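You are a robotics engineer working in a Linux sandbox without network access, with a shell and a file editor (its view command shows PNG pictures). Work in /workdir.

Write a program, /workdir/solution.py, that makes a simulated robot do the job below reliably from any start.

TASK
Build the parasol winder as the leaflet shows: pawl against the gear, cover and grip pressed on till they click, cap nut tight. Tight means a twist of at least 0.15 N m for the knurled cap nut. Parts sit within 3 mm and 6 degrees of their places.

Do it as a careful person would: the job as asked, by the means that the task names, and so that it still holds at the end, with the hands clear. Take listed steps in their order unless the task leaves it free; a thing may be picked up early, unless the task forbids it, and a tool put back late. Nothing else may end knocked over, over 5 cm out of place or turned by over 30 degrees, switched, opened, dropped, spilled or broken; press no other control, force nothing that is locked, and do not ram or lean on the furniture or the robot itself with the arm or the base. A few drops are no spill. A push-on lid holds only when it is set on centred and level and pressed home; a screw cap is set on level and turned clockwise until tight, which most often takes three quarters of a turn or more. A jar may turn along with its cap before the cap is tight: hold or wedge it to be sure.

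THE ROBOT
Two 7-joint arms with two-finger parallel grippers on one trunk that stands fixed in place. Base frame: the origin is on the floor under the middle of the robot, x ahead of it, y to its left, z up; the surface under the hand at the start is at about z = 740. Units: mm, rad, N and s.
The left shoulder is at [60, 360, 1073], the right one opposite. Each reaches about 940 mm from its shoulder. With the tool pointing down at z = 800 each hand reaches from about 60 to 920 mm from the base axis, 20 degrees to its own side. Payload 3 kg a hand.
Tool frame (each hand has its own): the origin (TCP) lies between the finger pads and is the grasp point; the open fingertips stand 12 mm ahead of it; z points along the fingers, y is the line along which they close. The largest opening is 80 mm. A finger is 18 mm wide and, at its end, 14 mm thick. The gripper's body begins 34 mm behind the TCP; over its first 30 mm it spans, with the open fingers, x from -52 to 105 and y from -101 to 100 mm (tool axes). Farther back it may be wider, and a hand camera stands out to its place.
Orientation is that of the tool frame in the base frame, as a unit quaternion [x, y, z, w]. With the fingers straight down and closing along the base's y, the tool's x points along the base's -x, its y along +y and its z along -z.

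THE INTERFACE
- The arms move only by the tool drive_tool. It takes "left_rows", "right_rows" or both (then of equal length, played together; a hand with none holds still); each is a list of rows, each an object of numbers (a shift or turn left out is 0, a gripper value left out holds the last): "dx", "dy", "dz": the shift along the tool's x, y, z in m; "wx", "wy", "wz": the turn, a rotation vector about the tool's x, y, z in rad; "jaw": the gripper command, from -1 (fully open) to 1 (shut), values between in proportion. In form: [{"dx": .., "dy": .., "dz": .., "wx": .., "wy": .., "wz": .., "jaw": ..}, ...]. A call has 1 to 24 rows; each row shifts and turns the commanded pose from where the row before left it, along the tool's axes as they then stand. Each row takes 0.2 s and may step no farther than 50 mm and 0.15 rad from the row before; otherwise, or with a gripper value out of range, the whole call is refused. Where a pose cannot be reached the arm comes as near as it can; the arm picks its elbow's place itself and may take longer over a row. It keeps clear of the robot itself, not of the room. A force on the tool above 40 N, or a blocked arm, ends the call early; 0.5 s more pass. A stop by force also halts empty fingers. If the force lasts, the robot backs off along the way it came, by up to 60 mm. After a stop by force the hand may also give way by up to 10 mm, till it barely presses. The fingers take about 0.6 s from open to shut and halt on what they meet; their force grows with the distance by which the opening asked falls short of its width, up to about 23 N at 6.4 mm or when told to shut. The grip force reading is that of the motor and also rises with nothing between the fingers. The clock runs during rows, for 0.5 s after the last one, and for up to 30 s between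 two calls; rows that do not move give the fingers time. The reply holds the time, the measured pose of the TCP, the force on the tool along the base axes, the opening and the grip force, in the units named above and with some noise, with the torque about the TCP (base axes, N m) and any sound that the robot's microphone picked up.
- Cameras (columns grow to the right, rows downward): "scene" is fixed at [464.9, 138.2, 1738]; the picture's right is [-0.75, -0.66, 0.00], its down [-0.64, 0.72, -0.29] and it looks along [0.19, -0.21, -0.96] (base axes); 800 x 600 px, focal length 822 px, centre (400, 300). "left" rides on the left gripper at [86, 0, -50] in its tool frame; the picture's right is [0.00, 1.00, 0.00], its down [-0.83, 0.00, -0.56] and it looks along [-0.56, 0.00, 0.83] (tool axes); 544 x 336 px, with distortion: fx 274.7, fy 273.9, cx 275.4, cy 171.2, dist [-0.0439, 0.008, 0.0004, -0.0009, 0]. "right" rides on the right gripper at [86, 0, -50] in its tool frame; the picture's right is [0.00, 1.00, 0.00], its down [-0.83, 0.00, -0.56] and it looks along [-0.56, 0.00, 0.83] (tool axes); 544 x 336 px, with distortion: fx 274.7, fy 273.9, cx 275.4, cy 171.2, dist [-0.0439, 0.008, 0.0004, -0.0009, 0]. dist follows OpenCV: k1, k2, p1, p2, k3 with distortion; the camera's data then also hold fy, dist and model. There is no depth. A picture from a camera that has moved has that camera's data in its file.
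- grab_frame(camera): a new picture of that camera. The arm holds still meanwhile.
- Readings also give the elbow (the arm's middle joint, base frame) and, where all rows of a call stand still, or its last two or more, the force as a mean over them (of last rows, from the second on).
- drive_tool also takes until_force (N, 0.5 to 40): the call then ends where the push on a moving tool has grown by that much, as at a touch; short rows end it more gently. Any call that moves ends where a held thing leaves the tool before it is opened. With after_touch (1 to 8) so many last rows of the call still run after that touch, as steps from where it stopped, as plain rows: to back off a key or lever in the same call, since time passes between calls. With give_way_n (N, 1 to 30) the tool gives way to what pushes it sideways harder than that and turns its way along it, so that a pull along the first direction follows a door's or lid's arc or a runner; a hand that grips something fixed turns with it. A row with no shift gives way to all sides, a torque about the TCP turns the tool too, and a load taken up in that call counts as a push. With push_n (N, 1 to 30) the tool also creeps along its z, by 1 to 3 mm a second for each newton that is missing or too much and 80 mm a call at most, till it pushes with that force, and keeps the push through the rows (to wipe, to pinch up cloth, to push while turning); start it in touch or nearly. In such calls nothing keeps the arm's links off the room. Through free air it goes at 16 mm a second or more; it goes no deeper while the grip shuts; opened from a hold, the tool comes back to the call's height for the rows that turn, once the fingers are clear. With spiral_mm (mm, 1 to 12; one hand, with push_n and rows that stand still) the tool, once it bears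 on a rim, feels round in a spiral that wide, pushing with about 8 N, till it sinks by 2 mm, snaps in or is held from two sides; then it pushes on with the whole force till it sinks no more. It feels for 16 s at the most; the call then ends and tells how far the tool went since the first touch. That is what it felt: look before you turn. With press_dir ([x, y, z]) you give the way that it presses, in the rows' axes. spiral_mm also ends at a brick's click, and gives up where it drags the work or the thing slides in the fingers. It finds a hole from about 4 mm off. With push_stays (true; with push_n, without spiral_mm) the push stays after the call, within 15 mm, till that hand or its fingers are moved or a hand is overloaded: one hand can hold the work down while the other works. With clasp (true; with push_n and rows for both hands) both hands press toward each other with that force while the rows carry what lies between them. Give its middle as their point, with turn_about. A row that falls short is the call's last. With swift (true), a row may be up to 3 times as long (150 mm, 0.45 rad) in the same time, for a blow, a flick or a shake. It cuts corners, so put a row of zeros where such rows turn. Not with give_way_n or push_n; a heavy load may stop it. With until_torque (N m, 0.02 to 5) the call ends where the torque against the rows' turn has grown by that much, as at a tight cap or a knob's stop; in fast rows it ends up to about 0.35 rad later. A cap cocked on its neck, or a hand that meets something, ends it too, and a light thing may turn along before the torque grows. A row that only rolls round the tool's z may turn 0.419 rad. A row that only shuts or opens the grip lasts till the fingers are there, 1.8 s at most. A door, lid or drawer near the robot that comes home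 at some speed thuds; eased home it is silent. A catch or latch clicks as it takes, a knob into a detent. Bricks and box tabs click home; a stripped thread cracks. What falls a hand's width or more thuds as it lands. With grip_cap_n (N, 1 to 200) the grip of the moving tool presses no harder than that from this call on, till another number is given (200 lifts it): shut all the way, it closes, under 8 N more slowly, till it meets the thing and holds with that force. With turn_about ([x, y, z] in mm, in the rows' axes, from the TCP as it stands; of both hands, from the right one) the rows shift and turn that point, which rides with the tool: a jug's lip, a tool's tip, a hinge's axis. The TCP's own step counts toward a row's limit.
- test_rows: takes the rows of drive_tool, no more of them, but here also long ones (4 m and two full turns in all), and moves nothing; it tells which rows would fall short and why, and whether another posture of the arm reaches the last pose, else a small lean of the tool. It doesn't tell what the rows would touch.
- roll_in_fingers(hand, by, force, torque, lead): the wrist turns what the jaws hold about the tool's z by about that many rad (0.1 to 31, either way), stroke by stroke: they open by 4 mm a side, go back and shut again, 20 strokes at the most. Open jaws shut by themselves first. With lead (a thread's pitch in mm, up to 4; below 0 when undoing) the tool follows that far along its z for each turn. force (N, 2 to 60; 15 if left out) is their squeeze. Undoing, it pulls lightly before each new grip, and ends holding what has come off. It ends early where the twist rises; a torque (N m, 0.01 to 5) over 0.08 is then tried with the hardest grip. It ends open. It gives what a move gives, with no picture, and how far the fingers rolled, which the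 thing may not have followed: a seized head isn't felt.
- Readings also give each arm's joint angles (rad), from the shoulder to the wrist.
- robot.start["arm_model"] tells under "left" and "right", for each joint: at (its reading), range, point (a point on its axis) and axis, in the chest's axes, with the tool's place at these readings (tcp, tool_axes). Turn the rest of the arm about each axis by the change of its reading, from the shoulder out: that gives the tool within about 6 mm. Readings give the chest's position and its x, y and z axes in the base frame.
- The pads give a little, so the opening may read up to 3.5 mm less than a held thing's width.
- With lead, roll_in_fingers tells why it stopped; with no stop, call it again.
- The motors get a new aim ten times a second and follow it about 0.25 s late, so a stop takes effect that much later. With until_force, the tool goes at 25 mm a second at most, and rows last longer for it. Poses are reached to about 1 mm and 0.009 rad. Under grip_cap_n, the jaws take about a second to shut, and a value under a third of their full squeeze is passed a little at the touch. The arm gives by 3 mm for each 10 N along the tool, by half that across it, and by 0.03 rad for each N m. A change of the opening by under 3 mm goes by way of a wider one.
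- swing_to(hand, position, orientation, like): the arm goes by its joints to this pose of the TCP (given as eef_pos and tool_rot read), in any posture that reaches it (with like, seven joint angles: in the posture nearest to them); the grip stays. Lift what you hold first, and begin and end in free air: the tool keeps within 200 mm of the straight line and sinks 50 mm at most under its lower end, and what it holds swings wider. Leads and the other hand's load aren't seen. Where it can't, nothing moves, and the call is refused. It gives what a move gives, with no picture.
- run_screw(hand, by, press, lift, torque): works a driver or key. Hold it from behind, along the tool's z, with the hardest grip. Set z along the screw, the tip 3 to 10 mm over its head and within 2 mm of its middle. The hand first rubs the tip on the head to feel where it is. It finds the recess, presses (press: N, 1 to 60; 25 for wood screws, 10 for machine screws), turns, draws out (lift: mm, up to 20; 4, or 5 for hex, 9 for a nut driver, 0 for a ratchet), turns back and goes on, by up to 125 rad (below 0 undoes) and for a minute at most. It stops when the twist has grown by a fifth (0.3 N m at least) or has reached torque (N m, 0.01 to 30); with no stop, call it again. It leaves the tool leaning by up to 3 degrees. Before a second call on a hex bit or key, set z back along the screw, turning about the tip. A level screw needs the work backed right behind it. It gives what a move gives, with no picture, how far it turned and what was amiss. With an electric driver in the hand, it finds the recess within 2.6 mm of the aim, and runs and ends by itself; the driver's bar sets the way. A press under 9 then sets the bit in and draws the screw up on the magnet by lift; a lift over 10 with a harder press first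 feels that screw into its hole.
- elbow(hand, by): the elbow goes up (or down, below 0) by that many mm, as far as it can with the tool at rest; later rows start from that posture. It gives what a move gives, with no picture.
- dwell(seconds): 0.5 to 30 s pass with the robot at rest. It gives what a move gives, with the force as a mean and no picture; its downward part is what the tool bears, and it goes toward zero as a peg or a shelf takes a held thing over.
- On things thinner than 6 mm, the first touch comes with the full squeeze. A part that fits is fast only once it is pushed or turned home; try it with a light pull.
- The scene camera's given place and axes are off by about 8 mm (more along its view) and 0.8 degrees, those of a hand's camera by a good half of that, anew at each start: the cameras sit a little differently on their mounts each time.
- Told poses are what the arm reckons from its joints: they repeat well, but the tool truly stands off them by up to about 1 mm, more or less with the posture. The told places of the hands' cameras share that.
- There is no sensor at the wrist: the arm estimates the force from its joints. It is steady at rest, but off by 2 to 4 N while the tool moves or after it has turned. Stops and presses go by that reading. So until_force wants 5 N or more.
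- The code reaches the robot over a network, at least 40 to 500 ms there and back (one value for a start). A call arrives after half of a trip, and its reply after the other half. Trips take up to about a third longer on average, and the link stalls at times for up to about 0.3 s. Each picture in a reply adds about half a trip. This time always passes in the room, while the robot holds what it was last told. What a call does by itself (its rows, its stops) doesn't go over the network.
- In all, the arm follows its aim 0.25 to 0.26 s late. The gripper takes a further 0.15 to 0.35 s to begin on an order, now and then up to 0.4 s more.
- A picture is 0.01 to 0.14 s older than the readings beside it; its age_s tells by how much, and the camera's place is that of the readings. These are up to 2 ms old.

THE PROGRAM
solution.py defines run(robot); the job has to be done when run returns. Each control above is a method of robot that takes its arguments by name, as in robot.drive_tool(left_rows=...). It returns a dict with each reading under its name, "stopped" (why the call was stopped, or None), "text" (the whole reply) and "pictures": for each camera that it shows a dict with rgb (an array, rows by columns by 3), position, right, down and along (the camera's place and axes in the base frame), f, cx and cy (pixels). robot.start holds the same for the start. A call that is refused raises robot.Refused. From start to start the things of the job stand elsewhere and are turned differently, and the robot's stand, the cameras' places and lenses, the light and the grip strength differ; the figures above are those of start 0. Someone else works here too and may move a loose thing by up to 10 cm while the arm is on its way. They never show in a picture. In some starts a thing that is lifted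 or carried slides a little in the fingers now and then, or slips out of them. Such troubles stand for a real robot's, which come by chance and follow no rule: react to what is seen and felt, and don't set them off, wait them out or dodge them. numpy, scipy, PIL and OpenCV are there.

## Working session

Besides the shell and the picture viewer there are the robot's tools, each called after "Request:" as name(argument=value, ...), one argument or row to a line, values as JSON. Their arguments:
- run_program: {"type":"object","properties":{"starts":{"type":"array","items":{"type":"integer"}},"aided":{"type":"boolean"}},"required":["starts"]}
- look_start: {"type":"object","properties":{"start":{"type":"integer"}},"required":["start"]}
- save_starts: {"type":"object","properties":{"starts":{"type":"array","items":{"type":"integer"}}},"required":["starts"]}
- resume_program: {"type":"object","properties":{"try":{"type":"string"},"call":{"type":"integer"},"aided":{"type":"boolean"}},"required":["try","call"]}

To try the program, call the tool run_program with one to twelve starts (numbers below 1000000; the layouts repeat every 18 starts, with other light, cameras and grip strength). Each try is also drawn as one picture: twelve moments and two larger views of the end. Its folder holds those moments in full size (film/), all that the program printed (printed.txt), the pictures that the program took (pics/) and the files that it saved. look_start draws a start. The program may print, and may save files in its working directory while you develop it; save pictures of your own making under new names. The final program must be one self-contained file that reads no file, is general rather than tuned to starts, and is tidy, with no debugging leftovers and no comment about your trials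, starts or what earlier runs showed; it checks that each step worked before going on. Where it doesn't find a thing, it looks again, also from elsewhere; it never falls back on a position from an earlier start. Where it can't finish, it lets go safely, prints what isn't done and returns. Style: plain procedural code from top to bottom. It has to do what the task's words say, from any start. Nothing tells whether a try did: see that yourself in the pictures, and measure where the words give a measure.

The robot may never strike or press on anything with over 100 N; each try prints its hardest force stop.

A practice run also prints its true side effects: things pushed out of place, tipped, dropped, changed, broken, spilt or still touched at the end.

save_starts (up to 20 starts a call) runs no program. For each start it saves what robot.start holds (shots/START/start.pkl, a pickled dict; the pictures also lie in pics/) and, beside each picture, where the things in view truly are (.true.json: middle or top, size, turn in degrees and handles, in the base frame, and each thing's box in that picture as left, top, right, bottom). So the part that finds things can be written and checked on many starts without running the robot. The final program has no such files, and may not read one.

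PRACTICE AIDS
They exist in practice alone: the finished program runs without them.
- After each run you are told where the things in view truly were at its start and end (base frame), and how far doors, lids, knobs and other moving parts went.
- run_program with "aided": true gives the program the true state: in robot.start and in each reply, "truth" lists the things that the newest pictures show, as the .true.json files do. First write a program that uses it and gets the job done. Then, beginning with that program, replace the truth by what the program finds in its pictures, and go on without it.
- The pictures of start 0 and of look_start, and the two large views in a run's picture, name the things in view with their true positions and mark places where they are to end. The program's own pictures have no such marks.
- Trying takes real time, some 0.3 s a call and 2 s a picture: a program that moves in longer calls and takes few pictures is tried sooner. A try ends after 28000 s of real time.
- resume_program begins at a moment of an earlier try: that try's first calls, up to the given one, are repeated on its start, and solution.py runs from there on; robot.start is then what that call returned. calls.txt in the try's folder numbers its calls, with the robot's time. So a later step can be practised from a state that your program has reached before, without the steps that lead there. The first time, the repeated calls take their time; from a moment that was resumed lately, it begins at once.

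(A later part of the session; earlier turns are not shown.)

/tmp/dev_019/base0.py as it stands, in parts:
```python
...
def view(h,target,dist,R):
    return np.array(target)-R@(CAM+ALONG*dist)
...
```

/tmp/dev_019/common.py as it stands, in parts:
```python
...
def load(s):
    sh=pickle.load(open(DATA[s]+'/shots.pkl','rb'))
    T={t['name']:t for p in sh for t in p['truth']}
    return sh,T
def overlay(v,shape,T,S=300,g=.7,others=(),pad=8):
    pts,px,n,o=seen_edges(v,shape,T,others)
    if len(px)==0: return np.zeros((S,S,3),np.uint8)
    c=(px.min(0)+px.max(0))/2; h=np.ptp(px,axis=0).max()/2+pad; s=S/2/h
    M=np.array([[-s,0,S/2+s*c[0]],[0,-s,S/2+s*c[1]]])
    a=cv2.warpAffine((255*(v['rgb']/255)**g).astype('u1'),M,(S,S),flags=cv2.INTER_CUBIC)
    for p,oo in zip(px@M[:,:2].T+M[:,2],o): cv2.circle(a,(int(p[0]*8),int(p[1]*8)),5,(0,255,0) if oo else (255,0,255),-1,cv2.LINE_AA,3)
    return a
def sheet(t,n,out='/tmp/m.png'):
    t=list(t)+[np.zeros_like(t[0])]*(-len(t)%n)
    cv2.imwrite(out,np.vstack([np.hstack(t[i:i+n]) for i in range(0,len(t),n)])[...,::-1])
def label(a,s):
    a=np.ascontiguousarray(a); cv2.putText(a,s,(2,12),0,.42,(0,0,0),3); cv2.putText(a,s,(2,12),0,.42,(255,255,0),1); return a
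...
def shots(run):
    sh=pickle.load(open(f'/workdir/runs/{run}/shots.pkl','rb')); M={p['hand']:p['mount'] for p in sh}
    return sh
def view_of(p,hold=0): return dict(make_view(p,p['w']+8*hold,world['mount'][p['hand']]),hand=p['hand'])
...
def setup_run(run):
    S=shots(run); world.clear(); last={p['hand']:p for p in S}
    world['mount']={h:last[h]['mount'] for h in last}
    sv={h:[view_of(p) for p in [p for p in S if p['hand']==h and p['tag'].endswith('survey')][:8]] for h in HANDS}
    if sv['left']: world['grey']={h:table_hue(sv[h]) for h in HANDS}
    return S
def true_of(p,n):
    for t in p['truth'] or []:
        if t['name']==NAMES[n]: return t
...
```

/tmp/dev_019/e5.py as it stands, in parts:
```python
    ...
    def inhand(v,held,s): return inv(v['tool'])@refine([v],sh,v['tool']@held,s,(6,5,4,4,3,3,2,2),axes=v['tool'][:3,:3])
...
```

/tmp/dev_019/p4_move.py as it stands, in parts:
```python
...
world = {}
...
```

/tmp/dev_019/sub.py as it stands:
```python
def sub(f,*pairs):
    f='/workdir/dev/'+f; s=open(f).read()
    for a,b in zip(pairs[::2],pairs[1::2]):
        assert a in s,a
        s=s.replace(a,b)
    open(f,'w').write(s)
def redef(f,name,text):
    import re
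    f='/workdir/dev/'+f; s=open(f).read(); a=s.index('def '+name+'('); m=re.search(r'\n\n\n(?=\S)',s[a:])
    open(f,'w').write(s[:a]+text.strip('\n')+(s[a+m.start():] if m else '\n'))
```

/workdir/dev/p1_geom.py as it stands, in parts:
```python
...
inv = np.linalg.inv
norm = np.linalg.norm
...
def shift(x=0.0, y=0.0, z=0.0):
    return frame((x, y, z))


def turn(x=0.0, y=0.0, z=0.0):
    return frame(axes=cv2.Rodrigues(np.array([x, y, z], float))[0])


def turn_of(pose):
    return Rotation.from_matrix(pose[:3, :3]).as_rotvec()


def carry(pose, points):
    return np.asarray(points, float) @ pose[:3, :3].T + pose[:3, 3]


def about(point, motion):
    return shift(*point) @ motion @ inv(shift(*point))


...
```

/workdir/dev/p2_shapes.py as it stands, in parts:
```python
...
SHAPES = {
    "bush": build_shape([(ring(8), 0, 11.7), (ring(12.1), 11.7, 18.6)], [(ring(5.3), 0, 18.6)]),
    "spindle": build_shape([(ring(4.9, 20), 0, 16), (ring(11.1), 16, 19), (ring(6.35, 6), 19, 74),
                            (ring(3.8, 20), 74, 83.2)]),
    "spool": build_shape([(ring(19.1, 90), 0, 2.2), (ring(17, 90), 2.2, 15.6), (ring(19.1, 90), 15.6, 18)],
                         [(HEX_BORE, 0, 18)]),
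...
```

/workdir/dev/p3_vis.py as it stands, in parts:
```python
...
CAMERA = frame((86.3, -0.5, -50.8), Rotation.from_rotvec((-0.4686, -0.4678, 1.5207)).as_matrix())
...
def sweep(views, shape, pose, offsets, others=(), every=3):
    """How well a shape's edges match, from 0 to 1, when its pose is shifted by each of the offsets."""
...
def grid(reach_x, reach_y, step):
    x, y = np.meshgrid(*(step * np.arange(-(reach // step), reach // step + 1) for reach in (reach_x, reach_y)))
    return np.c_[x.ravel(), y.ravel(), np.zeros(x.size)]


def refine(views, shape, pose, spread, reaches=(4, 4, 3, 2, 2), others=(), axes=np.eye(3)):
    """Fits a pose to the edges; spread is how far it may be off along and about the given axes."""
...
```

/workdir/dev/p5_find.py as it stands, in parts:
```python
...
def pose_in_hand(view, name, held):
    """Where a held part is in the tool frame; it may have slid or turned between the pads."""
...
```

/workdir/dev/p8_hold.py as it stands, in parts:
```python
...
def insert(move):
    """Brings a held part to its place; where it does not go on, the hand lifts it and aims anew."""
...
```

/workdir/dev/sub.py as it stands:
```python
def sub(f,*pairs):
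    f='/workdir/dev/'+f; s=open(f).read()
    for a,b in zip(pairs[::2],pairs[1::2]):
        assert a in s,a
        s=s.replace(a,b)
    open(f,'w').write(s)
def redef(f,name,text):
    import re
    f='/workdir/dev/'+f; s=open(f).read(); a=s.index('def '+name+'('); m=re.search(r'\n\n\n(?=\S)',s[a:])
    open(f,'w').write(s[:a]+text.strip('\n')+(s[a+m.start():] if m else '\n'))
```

```bash
cd /workdir; cat > /tmp/a.py <<'E'
exec(open('/workdir/dev/common.py').read())
T=[]
for d in sorted(glob.glob('/workdir/runs/019*')+glob.glob('/workdir/runs/021*')):
    run=os.path.basename(d)
    if not os.path.exists(d+'/shots.pkl'): continue
    S=setup_run(run)
    P=[p for p in S if p['part']=='grip' and 'held' in p][:1]
    for p in P:
        world['poses']=p['poses']; v=view_of(p,1); h=pose_in_hand(v,'grip',p['held'])
        t=true_of(p,'grip'); 
        a=carry(v['tool']@p['held'],SHAPES['grip']['middle']); b=carry(v['tool']@h,SHAPES['grip']['middle'])
        # offset of the hand's frame from the true one, from the crank
        hs=[q for s in S for q in s['truth'] if q['name']=='winder housing'][0]
        off=np.r_[np.array(hs['centre'][:2])-p['poses']['housing'][:2,3],750.6-p['poses']['housing'][2,3]]
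        R=v['tool'][:3,:3]
        print(run,p['hand'],'prior err',(a+off-t['centre'])@R,'post err',(b+off-t['centre'])@R,'off',off, 'trials',len([q for q in S if q['part']=='grip' and 'held' in q]))
        if run[-2:] in('13','12','t9','16'): T.append(label(overlay(v,SHAPES['grip'],v['tool']@h,400,pad=14),run))
sheet(T,4)
E
export OMP_NUM_THREADS=1 OPENBLAS_NUM_THREADS=1; python3 /tmp/a.py
```

```text
019_start19 right prior err [-0.11  0.93  0.74] post err [-1.26  0.56  0.74] off [ 0.5  -0.68 -1.  ] trials 1
019_start21 right prior err [-1.27  0.63  1.56] post err [-1.78 -0.21  1.41] off [-1.14  0.48 -1.72] trials 1
019_start24 right prior err [ 0.05 -0.14  0.48] post err [-0.63 -0.68  0.93] off [-0.72  0.29 -1.35] trials 1
019_start26 right prior err [-0.83  0.66  0.81] post err [-3.41  0.79  3.29] off [-1.6  -0.2  -1.58] trials 5
019_start32 right prior err [-0.79  0.13  0.89] post err [-0.69 -0.26  1.37] off [ 0.41 -2.35 -2.19] trials 1
019_start33 right prior err [0.9  0.41 1.27] post err [-0.64  0.14  1.11] off [ 1.18 -0.47 -1.72] trials 1
019_start35 right prior err [-1.53 -0.28  0.82] post err [-1.47 -0.23  0.75] off [-0.84  0.05 -1.19] trials 1
021_start11 right prior err [0.75 0.04 0.86] post err [-0.91  0.31  0.48] off [ 0.88  1.19 -1.57] trials 1
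021_start12 right prior err [0.38 1.25 0.58] post err [0.04 0.49 0.24] off [-0.4   0.04 -1.55] trials 2
021_start13 right prior err [-1.94  0.3   0.25] post err [-2.31 -0.24  1.74] off [-0.78 -1.37 -1.33] trials 8
021_start16 right prior err [-0.4   0.7   0.95] post err [-1.39  0.28  1.5 ] off [ 0.07 -1.16 -0.61] trials 1
021_start5 right prior err [-0.1   0.89  0.66] post err [-1.66  0.15  1.64] off [ 0.12 -0.46 -1.44] trials 1
021_start7 right prior err [0.82 1.09 1.29] post err [-4.4   1.08  3.73] off [ 0.86  0.14 -1.82] trials 5
021_start9 right prior err [-1.05  0.64  0.6 ] post err [-1.14  0.39  0.42] off [-1.28  0.18 -1.23] trials 1
```

View /tmp/m.png

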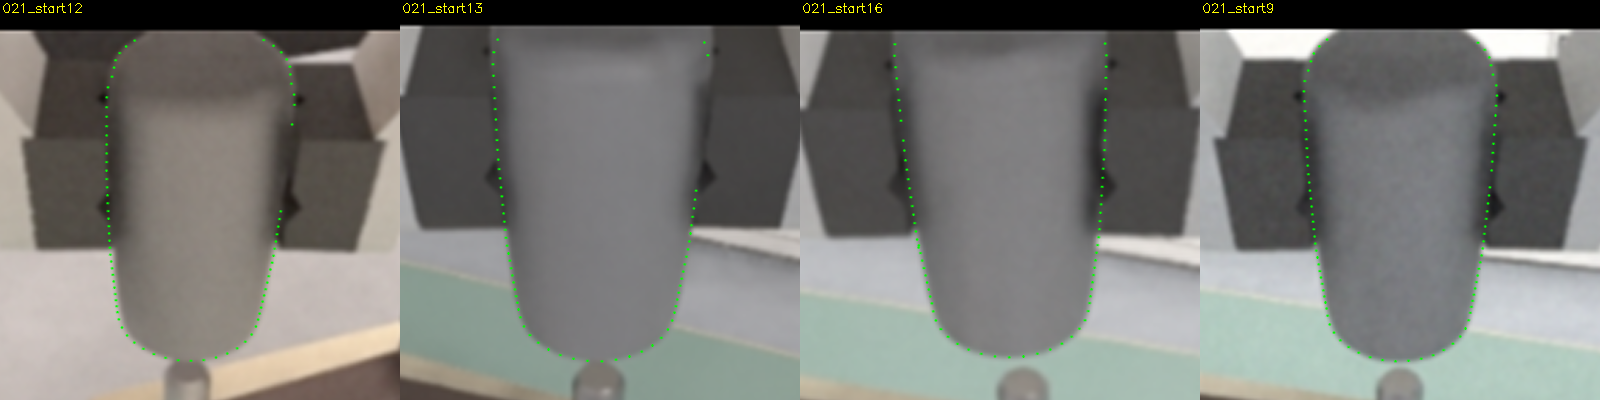

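```bash
cd /workdir; cat > dev/t17.py <<'E'
exec(open('/workdir/dev/common.py').read())
if not os.path.exists('/tmp/inhand.pkl') or 'new' in sys.argv:
  out=[]
  for d in sorted(glob.glob('/workdir/runs/01[79]*')+glob.glob('/workdir/runs/02[1-9]*')):
    run=os.path.basename(d)
    if not os.path.exists(d+'/shots.pkl'): continue
    S=shots(run); hs=[q for s in S for q in s['truth'] or [] if q['name']=='winder housing']
    if not hs: continue
    for i,p in enumerate(S):
        if 'held' in p and 'held' not in S[i-1] and true_of(p,p['part']):
            p['off']=np.r_[np.array(hs[0]['centre'][:2])-p['poses']['housing'][:2,3],750.6-p['poses']['housing'][2,3]+.7]; p['run']=run; out.append(p)
  pickle.dump(out,open('/tmp/inhand.pkl','wb'))
P=pickle.load(open('/tmp/inhand.pkl','rb')); E={}
for p in P:
    n=p['part']
    if len(sys.argv)>1 and sys.argv[1]!='new' and n not in sys.argv[1]: continue
    world['mount']={p['hand']:p['mount']}; v=view_of(p,1); h=pose_in_hand(v,n,p['held']); t=true_of(p,n); R=v['tool'][:3,:3]
    a,b=[(carry(v['tool']@x,SHAPES[n]['middle'])+p['off']-t['centre'])@R for x in (p['held'],h)]
    E.setdefault(n,[]).append(np.r_[a,b])
    if max(abs(a).max(),abs(b).max())>2.2: print(p['run'],p['n'],n,'prior',a.round(1),'post',b.round(1),'tilt',t.get('tilt'),np.degrees(turn_of(h@inv(p['held']))).round(1))
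for n,e in E.items(): print(n,len(e),'mean',np.mean(e,0).round(1),'sd',np.std(e,0).round(1))
E
export OMP_NUM_THREADS=1 OPENBLAS_NUM_THREADS=1; python3 dev/t17.py
```

```text
017_start23 486 spacer prior [-0.7  0.6 -4.8] post [-0.5  0.2 -0.6] tilt 179 [ 0.1 -0.1 -2.1]
017_start29 435 pawl prior [-2.7  1.8 -0.9] post [-2.6  0.2  0.3] tilt 1 [ 0.1 -0.1 -7.4]
017_start31 776 grip prior [0.9 0.2 1.1] post [-3.9  0.3  3. ] tilt 1 [0.  0.  2.6]
019_start26 323 gear prior [-2.3 -0.   0.6] post [-1.9  0.2  0.3] tilt 1 [-0.1 -0.3  0.3]
019_start26 364 pawl prior [1.7 2.6 0.9] post [-0.7  0.5 -0.5] tilt 2 [ 0.   0.4 10.8]
019_start26 890 grip prior [-0.8  0.7  0.1] post [-3.4  0.8  2.6] tilt 1 [ 0.  -0.   2.2]
019_start35 434 pawl prior [-2.2  0.9 -0.4] post [-1.8 -0.3  0.1] tilt 1 [ 0.1 -0.1 -5.7]
021_start13 337 pawl prior [ 2.3 -1.8 -0.2] post [ 0.5  0.1 -1.2] tilt 0 [ -0.4   3.2 -15. ]
021_start13 1137 grip prior [-1.9  0.3 -0.5] post [-2.3 -0.2  1. ] tilt 0 [ 0.1  0.  -2.4]
021_start7 1491 grip prior [0.8 1.1 0.6] post [-4.4  1.1  3. ] tilt 1 [-0.  -0.  -2.1]
021_start9 449 pawl prior [ 0.7  2.3 -0.3] post [ 0.3  0.2 -1.2] tilt 1 [0.  0.4 7.9]
bush 23 mean [-0.2  0.5  0.1 -0.5  0.  -0.5] sd [0.8 0.5 0.4 0.5 0.5 0.3]
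spindle 21 mean [-0.1  0.6 -0.5 -0.1  0.2 -0.9] sd [0.7 0.4 0.5 0.5 0.4 0.5]
spool 21 mean [-0.   0.4 -0.2 -0.4 -0.1 -0.8] sd [0.7 0.5 0.6 0.4 0.4 0.4]
gear 21 mean [-0.3  0.6 -0.5 -0.6  0.1 -0.7] sd [1.  0.5 0.5 0.6 0.3 0.4]
pawl 20 mean [ 0.1  0.5 -0.4 -0.7  0.1 -0.5] sd [1.4 1.2 0.5 1.  0.4 0.6]
spacer 20 mean [-0.2  0.7 -0.1 -1.   0.2 -0.3] sd [0.7 0.5 1.1 0.6 0.3 0.4]
cover 19 mean [ 0.4  0.5  0.3 -0.6  0.1 -0.3] sd [0.7 0.5 0.5 0.4 0.5 0.6]
crank 18 mean [-0.1  0.5  0.   0.   0.1 -0.4] sd [0.8 0.4 0.4 0.7 0.4 0.7]
nut 18 mean [ 0.1  0.5  0.4 -0.8  0.   0.3] sd [0.7 0.4 0.5 0.4 0.3 0.4]
grip 20 mean [-0.4  0.6  0.2 -1.5  0.2  0.7] sd [0.9 0.4 0.6 1.2 0.5 1.1]
```

```bash
cd /workdir; python3 - <<'E'
import sys; sys.path.insert(0,'dev')
from sub import *
redef('p5_find.py','pose_in_hand','''
def pose_in_hand(view, name, held):
    """Where a held part is in the tool frame; it may have slid or turned between the pads."""
    shape, axes, pads = SHAPES[name], view["tool"][:3, :3], (0, 0, 6)
    slides = grid(7, 7, 0.5)[:, [0, 2, 1]]
    # The rounded grip's outline says little about its distance from the camera.
    doubt = 0.03 * norm(slides, axis=1) + 0.15 * (name == "grip") * abs(slides @ CAMERA[:3, 2])
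    best = 0
    for pitch in np.linspace(-0.2, 0.2, 9):
        for yaw in np.linspace(-0.48, 0.48, 25) if name in ("pawl", "crank") else (-0.04, 0, 0.04):
            pose = view["tool"] @ about(pads, turn(y=pitch)) @ held @ turn(z=yaw)
            scores = sweep([view], shape, pose, slides @ axes.T, every=1) * (1 - doubt - abs(pitch))
            if scores.max() >= best:
                best, found = scores.max(), shift(*(axes @ slides[scores.argmax()])) @ pose
    found = refine([view], shape, found, (0.4, 0.5, 0.3, 0.005, 0.01, 0.04), (6, 5, 4, 4, 3, 2), axes=axes)
    return inv(view["tool"]) @ found
''')
E
export OMP_NUM_THREADS=1 OPENBLAS_NUM_THREADS=1; sed -i 's/>2.2: print/>float(os.environ.get("LIM",2.2)): print/' dev/t17.py; LIM=0 python3 dev/t17.py grip
```

```text
017_start23 989 grip prior [-0.2  1.3  1.3] post [-0.7  1.1  0.7] tilt 1 [ 0.1 -0.  -2.3]
017_start23 1378 grip prior [-0.8  0.3 -0.7] post [-1.3 -0.2 -1.2] tilt 180 [-0.1 -0.   2.3]
017_start29 896 grip prior [-0.9  0.5  1.1] post [-1.  0.  1.] tilt 0 [ 0.1 -0.1 -2.3]
017_start31 776 grip prior [0.9 0.2 1.1] post [-0.4 -0.6  0.1] tilt 1 [ 0.2 -0.1 -2.5]
019_start19 905 grip prior [-0.1  0.9  0. ] post [-0.8  0.6 -0.4] tilt 0 [-0.  -0.1  0.4]
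019_start21 1009 grip prior [-1.3  0.6  0.9] post [-1.5 -0.2  0.6] tilt 0 [ 0.2 -0.1  0.1]
019_start24 790 grip prior [ 0.1 -0.1 -0.2] post [-0.2 -0.7 -0.1] tilt 0 [ 0.  -0.3  0.1]
019_start26 890 grip prior [-0.8  0.7  0.1] post [-0.7 -0.1  0.2] tilt 1 [ 0.2 -0.  -2.3]
019_start32 758 grip prior [-0.8  0.1  0.2] post [-0.5 -0.3  0.4] tilt 0 [0.  0.1 0.1]
019_start33 1237 grip prior [0.9 0.4 0.6] post [-0.1  0.1  0. ] tilt 0 [-0.1 -0.3 -2.1]
019_start35 908 grip prior [-1.5 -0.3  0.1] post [-1.5 -0.2  0.1] tilt 0 [-0.   0.  -2.4]
021_start11 1062 grip prior [0.8 0.  0.2] post [-0.7  0.3 -0.3] tilt 0 [ 0.  -0.3 -1.8]
021_start12 1302 grip prior [ 0.4  1.3 -0.1] post [ 0.   0.5 -0.5] tilt 0 [ 0.1 -0.   2.2]
021_start12 1721 grip prior [ 0.4  0.9 -0.3] post [ 0.1  0.6 -0.5] tilt 1 [-0.1 -0.  -2.2]
021_start13 1137 grip prior [-1.9  0.3 -0.5] post [-1.4 -0.2  0. ] tilt 0 [ 0.2 -0.   2.2]
021_start13 1547 grip prior [-2.   1.1 -0.8] post [-0.8  0.6 -0.2] tilt 1 [-0.2  0.1 -2.2]
021_start16 1234 grip prior [-0.4  0.7  0.3] post [-0.7  0.3  0.2] tilt 0 [ 0.1 -0.2  1.8]
021_start5 1432 grip prior [-0.1  0.9 -0. ] post [-0.7  0.2  0. ] tilt 0 [ 0.  -0.1  0.1]
021_start7 1491 grip prior [0.8 1.1 0.6] post [-0.7  0.1 -0.4] tilt 1 [ 0.2  0.  -2.4]
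021_start9 1028 grip prior [-1.   0.6 -0.1] post [-1.1  0.4 -0.3] tilt 0 [0.2 0.1 0.1]
grip 20 mean [-0.4  0.6  0.2 -0.7  0.1 -0. ] sd [0.9 0.4 0.6 0.5 0.4 0.5]
```

```bash
cd /workdir; dev/show 021_start12 | awk '/== cover/{f=1} /twists/{f=0} f' | cut -c1-190 | head -60; echo ...;  dev/show 021_start12 | awk '/# 1717/{f=1} f' | head -32 | cut -c1-190
```

```text
== cover call 782 t 1200.7
search cover 2 0.55 [-261.4 108.6 21.1] yaw 177.9 lean [-0.3 -0.4] <cover -262,108 z0 y178 t0>
search cover 4 0.52 [-261.7 108.6 21.1] yaw 177.8 lean [-0.1 -0.3] <cover -262,108 z0 y178 t0>
pick cover left fit z 46.0 pitch 0.0 yaws 88.0 -90.0 open 14
grasped [0.1 0.6 0.1] [ 0. 0.1 -0. ] w 57.8 ag 0.65
inhand [-0.3 0. -0.5] [0. 0. 0.] ag 0.41 [ 0.7 1.6 144.9] yaw -0.1 lean [0.3 0.1] <cover -0,2 z145 y0 t0>
INJECT cover near 1 5
# 830 [fit, insert] l [ -4. 0.6 134.3] F [ 0.7 -1. 0.1] w 0.0 [TOUCH]
Trying again: the cover slipped in or from the fingers.
== cover call 834 t 1313.0
CHECK cover 0.9 0.56 2 [-17.4 0.2 56.9] yaw -0.1 lean [ 0.6 -0.6] <cover -0,0 z57 y0 t0> [-17.9 1.2 121.9] yaw 4.2 lean [0. 0.4] <spindle -18,1 z47 y61 t0>
== crank call 847 t 1330.1
search crank 2 0.59 [-48.8 129. 13.6] yaw -14.2 lean [-0.1 -0.1] <crank -50,129 z0 y346 t0>
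pick crank left fit z 23.0 pitch 0.0 yaws -18.0 -4.0 open 14
grasped [-0.1 0.2 -0.4] [-0.1 0.1 -0. ] w 22.9 ag 0.57
INJECT crank lift 3 7
# 874 [fit, pick_up] l [-76.7 135.7 194.3] F [ 1.7 -0.8 -0.2] w 27.9 [heard: thud]
Trying again: the crank slipped in or from the fingers.
== crank call 877 t 1384.4
CHECK crank inf 0.15 2 [-17.5 0.8 106.2] yaw -26.7 lean [-0.8 0.4] <crank -50,130 z0 y346 t0> [-17.9 1.2 121.9] yaw 4.2 lean [0. 0.4] <spindle -18,1 z47 y61 t0>
detect crank [-50.5 130.3 13.1] yaw -14.0 lean [-0. -0.] [0.57] <crank -50,130 z0 y346 t0>
search crank 2 0.61 [-48.9 130. 13.7] yaw -14.2 lean [-0.1 -0.1] <crank -50,130 z0 y346 t0>
search crank 2 0.62 [-49. 129.9 13.8] yaw -14.2 lean [-0. -0.1] <crank -50,130 z0 y346 t0>
pick crank left fit z 23.0 pitch 0.0 yaws -20.0 -5.0 open 14
grasped [-0.6 -0.1 -0.4] [-0.2 -0.1 0.1] w 23.1 ag 0.57
inhand [ 0.8 -0.6 -0.7] [0.1 0.3 0. ] ag 0.48 [ 10.8 3. 145.5] yaw 3.9 lean [-0. 0.3] <crank 10,3 z145 y4 t0>
# 998 [fit, insert] l [-17.7 2.3 130.9] F [-1.9 0.3 0.8] w 23.1 [TOUCH]
CHECK crank -0.1 0.54 2 [-17.9 1.1 106.9] yaw 3.3 lean [1.6 0.5] <crank 11,3 z105 y3 t2> [-18.1 1.1 121.9] yaw 3.8 lean [-0.1 0.3] <spindle -18,1 z47 y62 t0>
== nut call 1010 t 1576.1
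search nut 2 0.54 [74.7 90. 6.8] yaw 104.4 lean [-0. -0.] <nut 75,90 z0 y177 t0>
pick nut right fit z 14.0 pitch 0.0 yaws 158.0 54.0 open 13
grasped [-0.3 0.4 -0.4] [ 0.1 -0.1 -0.1] w 24.8 ag 0.51
inhand [-1. 0. -0.7] [-0. 0.5 -0.5] ag 0.46 [-18.7 3.1 145.7] yaw 0.2 lean [-0.6 0.3] <nut -19,3 z145 y72 t0>
# 1040 [fit, insert] r [-18.3 0.9 144.4] F [-2.5 3. 1.2] w 24.8 [TOUCH]
CHECK nut 7.4 0.52 2 [-17.5 0.9 130.4] yaw -0.7 lean [0.2 0.1] <nut -18,1 z130 y71 t0>
== tighten call 1050 t 1641.9
CHECK nut 7.5 0.53 2 [-17.8 1. 130.5] yaw -1.3 lean [ 0.4 -0.1] <nut -18,1 z130 y71 t0>
...
# 1717 [fit, pick_up] r [ 41.5 5.6 180.5] F [-1.4 0.2 -0.3] w 21.4 [heard: pop]
inhand [-0.6 -0.4 -0.1] [-0.1 0.1 -2.2] ag 0.62 [ 41.7 6.6 149.5] yaw 92.4 lean [ 0.1 -0.1] <grip 42,7 z149 y293 t1>
# 1723 [fit, insert] r [ 41.8 5.8 154.7] F [0.7 0.3 2.6] w 21.4 [heard: snap]
CHECK grip inf 0.16 2 [ 42.3 1.5 116. ] yaw -1.9 lean [1.6 0.3] <grip 42,6 z116 y290 t1>
== grip call 1735 t 2737.9
CHECK grip inf 0.12 2 [ 42.6 1. 118. ] yaw -0.3 lean [0.2 0. ] <grip 42,6 z116 y290 t1>
detect grip [-194.1 192. 2.3] yaw 88.4 lean [87.9 -1.6] [0.19, 0.16, 0.2, 0.1, 0.14] <grip 42,6 z116 y290 t1>
search grip 2 0.2 [-188.6 193.7 0.6] yaw 87.5 lean [86.1 -2.5] <grip 42,6 z116 y290 t1>
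search grip 4 0.19 [-189.3 194.1 0.2] yaw -91.9 lean [-87.3 1.9] <grip 42,6 z116 y290 t1>
search grip 0 0.0 [-198.7 344.7 21.8] yaw 89.8 lean [0. 0.] <grip 42,6 z116 y290 t1>
search grip 0 0.0 [-198.7 344.7 21.8] yaw 89.8 lean [0. 0.] <grip 42,6 z116 y290 t1>
search grip 2 0.09 [-297.5 -74.8 11.3] yaw -0.4 lean [ -0.4 -88.5] <grip 42,6 z116 y290 t1>
search grip 4 0.04 [-290.8 -77.1 11.1] yaw 86.9 lean [85.6 -3.1] <grip 42,6 z116 y290 t1>
detect grip [ 31.7 11.7 123.9] yaw 60.3 lean [ 60.3 -29.7] [0.16, 0.17, 0.15, 0.15, 0.15, 0.08, 0.24, 0.09] <grip 42,6 z116 y290 t1>
search grip 0 0.0 [ 31.7 11.7 142.5] yaw 90.1 lean [0. 0.] <grip 42,6 z116 y290 t1>
search grip 0 0.0 [ 31.7 11.7 142.5] yaw 90.1 lean [0. 0.] <grip 42,6 z116 y290 t1>
search grip 0 0.0 [-199.9 330.8 21.5] yaw 89.8 lean [0. 0.] <grip 42,6 z116 y290 t1>
search grip 0 0.0 [-199.9 330.8 21.5] yaw 89.8 lean [0. 0.] <grip 42,6 z116 y290 t1>
search grip 2 0.19 [-187.8 193. 1.3] yaw 85.0 lean [82.3 -5.1] <grip 42,6 z116 y290 t1>
search grip 4 0.2 [-189.3 193.7 0.6] yaw -92.6 lean [-85.4 2.8] <grip 42,6 z116 y290 t1>
detect grip [-223.5 339.1 0.4] yaw 0.5 lean [ 0.5 -87.9] [0.23, 0.19, 0.2, 0.1, 0.11, 0.11, 0.07, 0.1] <grip 42,6 z116 y290 t1>
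search grip 0 0.0 [-221. 339.7 20.2] yaw 89.8 lean [0. 0.] <grip 42,6 z116 y290 t1>
search grip 0 0.0 [-221. 339.7 20.2] yaw 89.8 lean [0. 0.] <grip 42,6 z116 y290 t1>
search grip 2 0.2 [-187.2 192.8 1.6] yaw 78.7 lean [ 74. -11.3] <grip 42,6 z116 y290 t1>
search grip 4 0.18 [-189.7 193.7 0.6] yaw 89.4 lean [89.4 -0.6] <grip 42,6 z116 y290 t1>
search grip 0 0.0 [-174.3 384.4 20.3] yaw 89.8 lean [0. 0.] <grip 42,6 z116 y290 t1>
search grip 0 0.0 [-174.3 384.4 20.3] yaw 89.8 lean [0. 0.] <grip 42,6 z116 y290 t1>
detect grip [ 29.8 3.6 123.3] yaw 102.8 lean [77.1 12.8] [0.15, 0.14, 0.12, 0.16, 0.14, 0.15, 0.18, 0.12] <grip 42,6 z116 y290 t1>
search grip 2 0.49 [ 41.6 6.2 135.3] yaw 90.3 lean [ 0. -0.] <grip 42,6 z116 y290 t1>
# 2122 [fit] l [ 2.8 -0.5 112.7] F [-0.8 1. 0.9] w 26.5 [TOUCH]
# 2123 [fit, press] l [ 2.9 0. 112.4] F [-2.8 1.4 7. ] w 26.9 []
# 2124 [fit, press] l [ 3. 0.3 112.4] F [-2.9 1.8 9.1] w 26.9 []
```

```bash
cd /workdir; dev/show 021_start4 | awk '/INJECT cover/{f=1} f' | head -14 | cut -c1-330; cat > /tmp/a.py <<'E'
exec(open('/workdir/dev/common.py').read())
J=pickle.load(open('/workdir/runs/021_start4/joints.pkl','rb'))
for j in J:
    if 757<=j[0]<=771:
        l,r=j[3]['left'],j[3]['right']
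        print(j[0],j[2][-28:],l[0][:3,3].round(),l[0][:3,2].round(2),'elb',l[1].round(),l[2],'R',r[0][:3,3].round(),r[1].round())
E
python3 /tmp/a.py; grep -a -A3 "^769" runs/021_start4/calls.txt | cut -c1-400 | head -5; ls runs/021_start4/film
```

```text
INJECT cover carry 7 24
Trying again: the cover slipped in or from the fingers.
== cover call 618 t 1018.5
CHECK cover inf 0.18 2 [-18.3 0.3 52.5] yaw -0.4 lean [-0.1 0.3] <cover -206,44 z0 y44 t180> [-17.6 -0.4 121.9] yaw -0.6 lean [ 0.2 -0.2] <spindle -18,0 z47 y178 t0>
detect cover [-207. 43.2 21. ] yaw -135.9 lean [-0.6 1.3] [0.39] <cover -206,44 z0 y44 t180>
search cover 2 0.36 [-206.4 44.7 21.2] yaw 44.2 lean [-1.4 0.5] <cover -206,44 z0 y44 t180>
search cover 4 0.32 [-206.3 44.7 21.4] yaw -135.8 lean [-0.3 0.6] <cover -206,44 z0 y44 t180>
search cover 2 0.3 [-206.4 44.5 20.7] yaw 44.2 lean [-0.3 -0.6] <cover -206,44 z0 y44 t180>
search cover 4 0.32 [-206.4 44.3 21.3] yaw 44.1 lean [-0.4 0.5] <cover -206,44 z0 y44 t180>
pick cover left aside t1.6 z1 z 16.0 pitch 2.62 yaws -46.0 -90.0 open 14
grasped [ 0.3 0.6 -0.8] [-0.1 0.3 -0. ] w 57.7 ag 0.46
# 769 [rise, rise] l [ 102.6 -213.9 118.4] F [-0.1 -2.6 -2.3] w 64.8 [left hand out of reach, approached as far as the arm can: row 1 (row 1: the arm would meet the other arm; shor]
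== cover call 769 t 1304.9
# 770 [locate, travel] l [ 102.4 -214.4 119. ] F [ 0.2 -2.6 -1.3] w 64.8 [left hand out of reach, approached as far as the arm can: row 1 (row 1: the arm would meet the other arm; shor]
757 fit/pick_up/take_hold [624. 307. 823.] [ 0.36 -0.35 -0.86] elb [ 272.  371. 1321.] [-0.17  0.46  0.31  2.23  1.3   0.2  -1.97] R [ 390. -370. 1000.] [ -50. -357. 1381.]
759 ick_up/take_hold/drive/drive [624. 309. 778.] [ 0.36 -0.35 -0.86] elb [ 301.  382. 1292.] [-0.21  0.59  0.35  2.16  1.44  0.15 -2.16] R [ 390. -370. 1000.] [ -50. -357. 1381.]
760 fit/pick_up/take_hold [624. 309. 779.] [ 0.36 -0.35 -0.86] elb [ 301.  382. 1292.] [-0.21  0.59  0.35  2.16  1.44  0.15 -2.16] R [ 390. -370. 1000.] [ -50. -357. 1381.]
761 ick_up/take_hold/drive/drive [624. 309. 779.] [ 0.35 -0.35 -0.87] elb [ 301.  380. 1292.] [-0.2   0.59  0.35  2.16  1.43  0.14 -2.14] R [ 390. -370. 1000.] [ -50. -357. 1381.]
762 ick_up/take_hold/drive/drive [624. 309. 779.] [ 0.35 -0.35 -0.87] elb [ 301.  380. 1292.] [-0.2   0.59  0.35  2.16  1.42  0.15 -2.14] R [ 390. -370. 1000.] [ -50. -357. 1381.]
763 fit/pick_up/drive/drive [624. 308. 803.] [ 0.35 -0.35 -0.87] elb [ 285.  374. 1309.] [-0.18  0.52  0.32  2.2   1.34  0.17 -2.03] R [ 390. -370. 1000.] [ -50. -357. 1381.]
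764 fit/pick_up/drive/drive [624. 309. 945.] [ 0.35 -0.35 -0.87] elb [ 186.  356. 1374.] [-0.09  0.14  0.18  2.34  0.9   0.38 -1.51] R [ 390. -370. 1000.] [ -50. -357. 1381.]
765 /put_down/travel/drive/drive [397. -10. 854.] [ 0.01  0.86 -0.5 ] elb [ 243.  154. 1249.] [ 0.74  0.76  0.35  1.66 -0.64  1.79 -0.23] R [ 390. -370. 1000.] [ -49. -357. 1381.]
766 fit/put_down/drive/drive [396. -10. 840.] [ 0.    0.87 -0.5 ] elb [ 246.  149. 1239.] [ 0.75  0.79  0.34  1.64 -0.64  1.78 -0.23] R [ 390. -370. 1000.] [ -50. -357. 1381.]
767 /put_down/let_go/drive/drive [396. -10. 840.] [ 0.    0.87 -0.5 ] elb [ 246.  149. 1239.] [ 0.75  0.79  0.34  1.64 -0.64  1.78 -0.23] R [ 390. -370. 1000.] [ -50. -357. 1381.]
768 let_go/rise/rise/drive/drive [397. -32. 852.] [ 0.    0.87 -0.5 ] elb [ 243.  141. 1231.] [ 0.78  0.82  0.34  1.55 -0.63  1.84 -0.24] R [ 390. -370. 1000.] [ -50. -357. 1381.]
769 let_go/rise/rise/drive/drive [397. -33. 870.] [-0.    0.87 -0.49] elb [ 240.  144. 1239.] [ 0.78  0.79  0.34  1.55 -0.62  1.87 -0.26] R [ 390. -370. 1000.] [ -50. -357. 1381.]
770 it/locate/travel/drive/drive [396. -32. 870.] [-0.    0.87 -0.49] elb [ 239.  144. 1239.] [ 0.78  0.79  0.34  1.55 -0.62  1.88 -0.26] R [ 390. -370. 1000.] [ -50. -357. 1381.]
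771 ear_hands/let_go/drive/drive [396. -32. 870.] [-0.    0.87 -0.49] elb [ 239.  144. 1239.] [ 0.78  0.79  0.34  1.55 -0.62  1.88 -0.26] R [ 390. -370. 1000.] [ -50. -357. 1381.]
769 1304.9 s drive_tool
770 1306.7 s drive_tool
771 1308.0 s drive_tool
772 1309.0 s drive_tool
00_0s.png
01_45s.png
02_81s.png
03_133s.png
04_213s.png
05_336s.png
06_463s.png
07_671s.png
08_785s.png
09_983s.png
10_1152s.png
11_1376s.png
```

View /workdir/runs/021_start4/film.png

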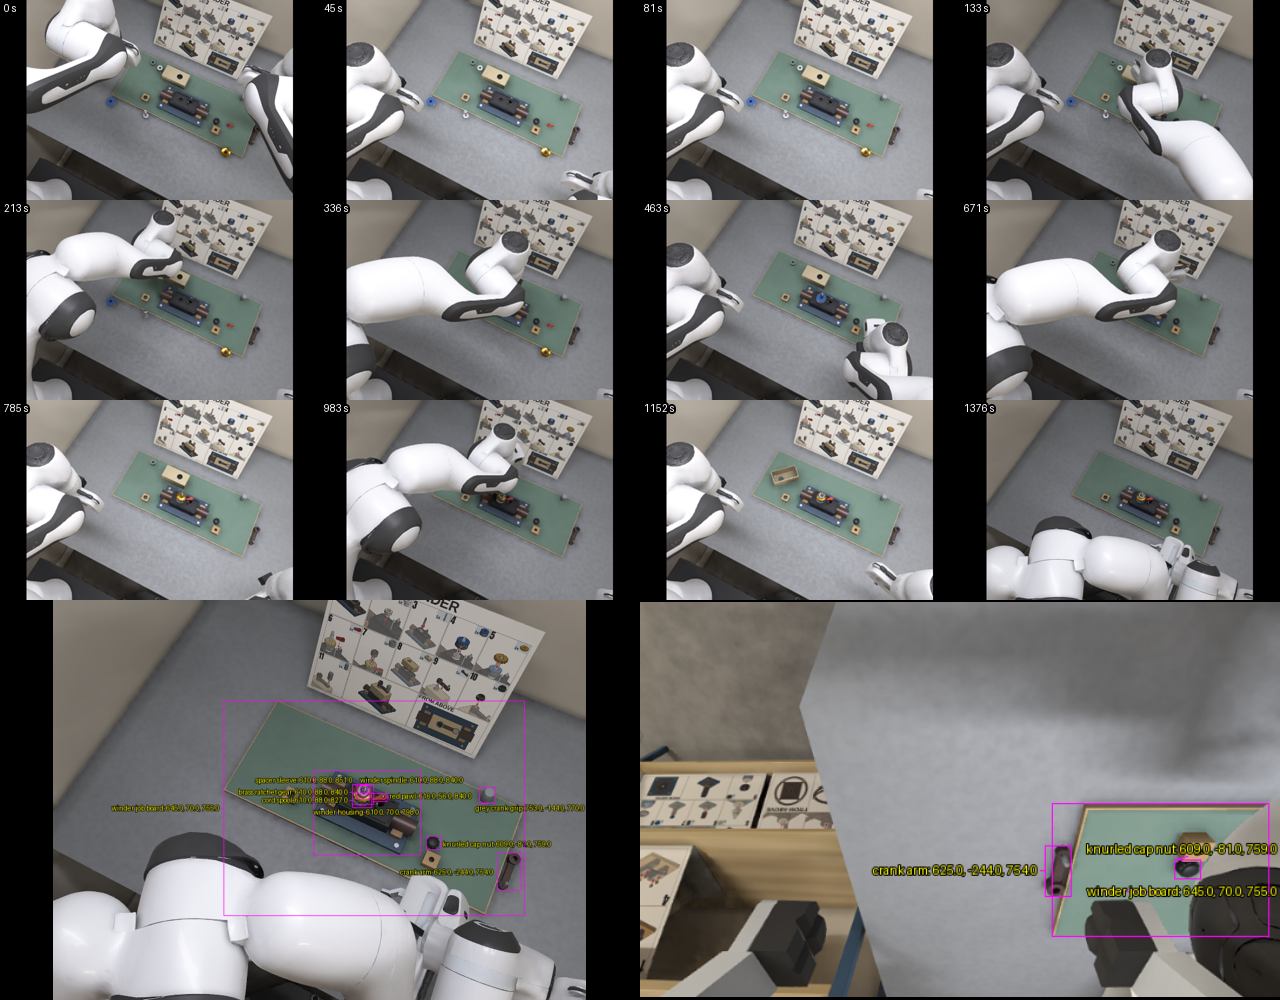

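```bash
cd /workdir; c() { echo "## $1"; dev/show $1 | grep -a -m1 -B$3 -A$4 "$2" | cut -c1-200; }; c 021_start5 "did not get" 7 7; c 021_start7 "INJECT bush" 0 16; c 021_start11 "not where" 3 4; c 021_start13 "INJECT cover" 0 19;  c 021_start12 "INJECT spindle" 0 22; grep -ac "MOVED" runs/021*/printed.txt
```

```text
## 021_start5
inhand [-0.7 -0.8 0.2] [ 0. 0.2 -1.1] ag 0.44 [-20.5 -1.4 145.2] yaw 109.0 lean [-0.1 -0. ] <nut -20,-1 z145 y324 t0>
# 967 [fit, insert] r [-17.7 1.6 148. ] F [0.3 0. 0.4] w 24.5 [TOUCH]
CHECK nut 7.4 0.55 2 [-18.2 0.3 130.4] yaw -1.8 lean [-0. 0.3] <nut -18,1 z130 y323 t0>
== tighten call 978 t 1498.5
CHECK nut 7.3 0.54 2 [-18. 0.7 130.3] yaw -0.5 lean [0.2 0.3] <nut -18,1 z130 y323 t0>
# 999 [tighten] l [-398.7 -269.5 248.4] F [ 1.7 -0.6 0.4] w 37.8 [the held thing left the tool; the commanded pose is now the measured one]
# 1000 [travel, swing] l [-270.5 -179.9 229.8] F [2.3 0.5 1. ] w 37.8 [stopped (right hand): the held thing left the tool; the commanded pose is now the measured one]
Trying again: the left hand did not get where it should.
== tighten call 1004 t 1543.2
CHECK nut 7.4 0.51 2 [-18.2 0.4 130.4] yaw 0.5 lean [0.3 0.2] <nut -18,1 z130 y325 t0>
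twists 65 0.0 0.0 0.1 0.1 -0.0 -0.0 0.1 0.2 -0.0 0.1 -0.1 0.0 -0.1 0.1 -0.1 -0.0 0.0 0.0 0.0 -0.1 -0.0 -0.0 0.1 0.0 0.1 -0.0 0.1 0.2 0.0 -0.1 -0.0 0.0 -0.0 0.0 0.0 -0.1 -0.0 0.0 -0.0 -0.1 0.1 -0.0 0.1
CHECK nut -0.7 0.51 2 [-18.3 -0.1 122.3] yaw -3.5 lean [-0.3 -0.1] <nut -18,0 z123 y213 t0>
== grip call 1209 t 1905.0
CHECK crank -0.6 0.58 2 [-18.3 -0.1 106.4] yaw 2.7 lean [0.3 0.2] <crank 11,1 z107 y3 t0> [-19.3 -0.2 121.8] yaw 1.0 lean [0.1 0.1] <spindle -18,0 z47 y297 t0>
search grip 2 0.55 [255.9 77.2 18.4] yaw 79.0 lean [-0. -0.1] <grip 257,77 z0 y295 t0>
## 021_start7
INJECT bush carry 4 17
# 153 [insert, travel] l [-18.3 0.5 94.6] F [-0.6 -1.1 0.3] w 27.6 [heard: thud]
Trying again: the bush slipped in or from the fingers.
== bush call 158 t 230.5
CHECK bush inf 0.09 2 [-18.7 -0.1 59.7] yaw -0.3 lean [-0.1 -0.2] <bush -184,13 z0 y258 t0>
detect bush [-184.2 13.4 9.1] yaw 88.3 lean [0. 0.] [0.53] <bush -184,13 z0 y258 t0>
search bush 2 0.69 [-184.1 12.5 9.4] yaw 88.2 lean [ 0. -0.1] <bush -184,13 z0 y258 t0>
search bush 2 0.68 [-184.4 12.7 9.4] yaw 90.5 lean [-0. 0.] <bush -184,13 z0 y258 t0>
pick bush left fit z 24.0 pitch 0.0 yaws -115.0 -70.0 open 14
grasped [-0.1 0.2 0.8] [0. 0. 0.1] w 22.8 ag 0.68
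inhand [ 0.8 -0.4 -1.5] [-0. -0.4 0. ] ag 0.51 [-18.1 0.1 71.8] yaw 135.2 lean [-0.6 -0.2] <bush -18,1 z71 y303 t0>
# 283 [fit, insert] l [-17.5 0.4 78.4] F [0.4 0.5 0.9] w 22.8 [TOUCH]
# 284 [insert, press] l [-18.2 -0.9 73.5] F [ 2.1 -0.9 2.2] w 22.8 [went: [-1.2, 0.7, -4.8], SANK]
# 286 [insert, press] l [-18.5 -1. 73.6] F [ 0.6 1.1 -0.5] w 22.8 [went: [-0.2, 0.2, 0.3], SANK]
inhand [-0.1 -0. 0. ] [ 0. -0.3 2.5] ag 0.53 [-18.6 -0.8 70.7] yaw 134.3 lean [-0.7 -1.1] <bush -19,-1 z69 y305 t1>
# 291 [fit, insert] l [-18. -0.6 73.4] F [-1.2 0.1 -0.4] w 22.8 [TOUCH]
# 292 [insert, press] l [-18.6 0. 73.4] F [-3.8 -0.5 -1.4] w 22.8 [went: [0.7, 0.5, 0.1], SANK]
## 021_start11
== spool call 212 t 301.8
search spool 2 0.02 [-284.1 -57.2 11.3] yaw 132.6 lean [-0.1 0.1] <spool -260,-45 z0 y128 t0>
search spool 4 0.01 [-286.2 -73.5 9.8] yaw 128.5 lean [-0.1 0.1] <spool -260,-45 z0 y128 t0>
Trying again: the spool is not where it was seen.
== spool call 242 t 351.3
CHECK spool inf 0.11 2 [-17.5 1. 73.6] yaw -1.2 lean [-0.8 -0.8] <spool -260,-45 z0 y128 t0> [-19.3 -0.4 121.9] yaw -1.3 lean [-0.2 -0.1] <spindle -19,0 z47 y179 t0>
detect spool [-260.4 -47.6 8.8] yaw 130.3 lean [0. 0.1] [0.55] <spool -260,-45 z0 y128 t0>
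search spool 2 0.54 [-259.9 -46.2 9.1] yaw 70.4 lean [-0. -0.] <spool -260,-45 z0 y128 t0>
## 021_start13
INJECT cover lift 2 6
# 497 [fit, pick_up] l [-194.7 109.2 194.2] F [-0.3 -0.3 -1.4] w 62.6 [heard: thud]
Trying again: the cover slipped in or from the fingers.
== cover call 500 t 766.1
CHECK cover 19.1 0.29 2 [-18. 0.1 75.1] yaw 0.2 lean [0.5 0.5] <cover -188,109 z0 y0 t0> [-19.1 -0.4 121.9] yaw -2.5 lean [-0.2 0.1] <spindle -19,0 z47 y178 t0>
search cover 2 0.1 [ 8.5 3.2 128.1] yaw -148.3 lean [-37.9 38.7] <cover -188,109 z0 y0 t0>
search cover 2 0.1 [ 8.5 3.2 128.1] yaw -148.3 lean [-37.9 38.7] <cover -188,109 z0 y0 t0>
Trying again: the cover is not where it was seen.
== cover call 535 t 846.1
CHECK cover inf 0.28 2 [-17.9 0. 75.3] yaw 0.2 lean [0.6 0.6] <cover -188,109 z0 y0 t0> [-19.1 -0.4 121.9] yaw -2.5 lean [-0.2 0.1] <spindle -19,0 z47 y178 t0>
detect cover [-187.5 107.7 21.1] yaw -180.0 lean [-0. 0.2] [0.44] <cover -188,109 z0 y0 t0>
search cover 2 0.44 [-188.6 108.7 20.9] yaw 179.8 lean [-0.1 0.9] <cover -188,109 z0 y0 t0>
search cover 4 0.46 [-188.7 108.9 21.1] yaw 179.8 lean [ 0.1 -0. ] <cover -188,109 z0 y0 t0>
search cover 2 0.35 [-189.3 109.2 21.4] yaw 0.3 lean [0.6 0.4] <cover -188,109 z0 y0 t0>
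search cover 4 0.39 [-188.3 109.1 21.2] yaw -0.2 lean [-0. -0.1] <cover -188,109 z0 y0 t0>
pick cover left fit z 46.0 pitch 0.0 yaws -90.0 -90.0 open 14
grasped [-0.1 -0.5 -0.2] [ 0.1 -0.1 0.2] w 57.4 ag 0.67
inhand [-1.4 -0.5 0.1] [-0. 0.5 -0.7] ag 0.29 [ -0.7 -0.1 144.3] yaw 0.5 lean [ 0.6 -0. ] <cover -1,-1 z145 y0 t0>
# 687 [fit, insert] l [ -3.9 -0. 102.3] F [ 5.3 -1.9 -3.1] w 57.4 [heard: snap, TOUCH]
CHECK cover 0.0 0.54 2 [-17.9 -0.2 56. ] yaw -0.4 lean [ 0.6 -0.3] <cover -0,0 z56 y0 t0> [-19.2 -0.8 121.9] yaw -1.1 lean [-0.4 -0.1] <spindle -19,-1 z47 y178 t0>
## 021_start12
INJECT spindle lift 3 6
# 194 [fit, pick_up] r [ 122.6 -130.8 193. ] F [ 0.5 -2.3 -2.2] w 15.8 [heard: thud]
Trying again: the spindle slipped in or from the fingers.
== spindle call 197 t 296.5
CHECK spindle inf 0.15 2 [-17.9 -0.8 46.5] yaw 0.9 lean [-0.4 0.4] <spindle 123,-131 z-11 y274 t0>
detect spindle [ 123.9 -130.2 32.4] yaw 94.7 lean [-0. -0.] [0.39, 0.13, 0.18, 0.13, 0.13, 0.07] <spindle 123,-131 z-11 y274 t0>
search spindle 2 0.42 [ 123.4 -130.3 31.5] yaw 153.9 lean [-0. 0.] <spindle 123,-131 z-11 y274 t0>
search spindle 2 0.44 [ 123.5 -130.5 32.1] yaw 154.5 lean [ 0. -0.1] <spindle 123,-131 z-11 y274 t0>
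pick spindle right fit z 60.0 pitch 0.0 yaws 64.0 90.0 open 14
grasped [ 0.1 -0.3 -0.9] [0.1 0. 0.3] w 10.7 ag 0.53
# 308 [fit, pick_up] r [ 123.7 -130.5 193.7] F [ 0.3 -0.8 0.3] w 0.0 [the held thing left the tool; the commanded pose is now the measured one]
Trying again: the spindle slipped in or from the fingers.
== spindle call 310 t 468.3
CHECK spindle inf 0.15 2 [-18. -0.5 46.9] yaw -0.1 lean [-0.7 -0.3] <spindle 203,-133 z-22 y34 t96>
detect spindle [ 204.5 -134.1 -1.5] yaw 24.5 lean [ 24.5 -64.7] [0.34, 0.34, 0.37, 0.16, 0.1] <spindle 203,-133 z-22 y34 t96>
search spindle 2 0.48 [ 204.1 -133.2 -2. ] yaw 24.5 lean [ 24.3 -64.8] <spindle 203,-133 z-22 y34 t96>
search spindle 4 0.47 [ 204.1 -133.1 -2.2] yaw 24.5 lean [ 24.3 -64.8] <spindle 203,-133 z-22 y34 t96>
search spindle 2 0.39 [ 204.2 -133. -2.3] yaw 24.5 lean [ 24.2 -64.9] <spindle 203,-133 z-22 y34 t96>
search spindle 4 0.42 [ 204.2 -133.2 -2.2] yaw 24.4 lean [ 24.2 -65. ] <spindle 203,-133 z-22 y34 t96>
pick spindle right fit z 59.0 pitch 1.4 yaws 24.0 121.0 open 14
grasped [-0.5 0.3 -0.6] [-0. -0. -0.2] w 11.8 ag 0.5
inhand [-0.2 -0.2 -0.1] [ 0. 0.2 -0. ] ag 0.36 [-17.1 2.4 77.7] yaw 119.8 lean [-0. -0.2] <spindle -17,3 z78 y61 t0>
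CHECK spindle 0.7 0.51 2 [-17.7 0.8 48.1] yaw 0.2 lean [ 0.1 -0. ] <spindle -18,1 z47 y61 t0>
runs/021_start11/printed.txt:1
runs/021_start12/printed.txt:0
runs/021_start13/printed.txt:0
runs/021_start16/printed.txt:0
runs/021_start4/printed.txt:0
runs/021_start5/printed.txt:0
runs/021_start7/printed.txt:13
runs/021_start9/printed.txt:0
```

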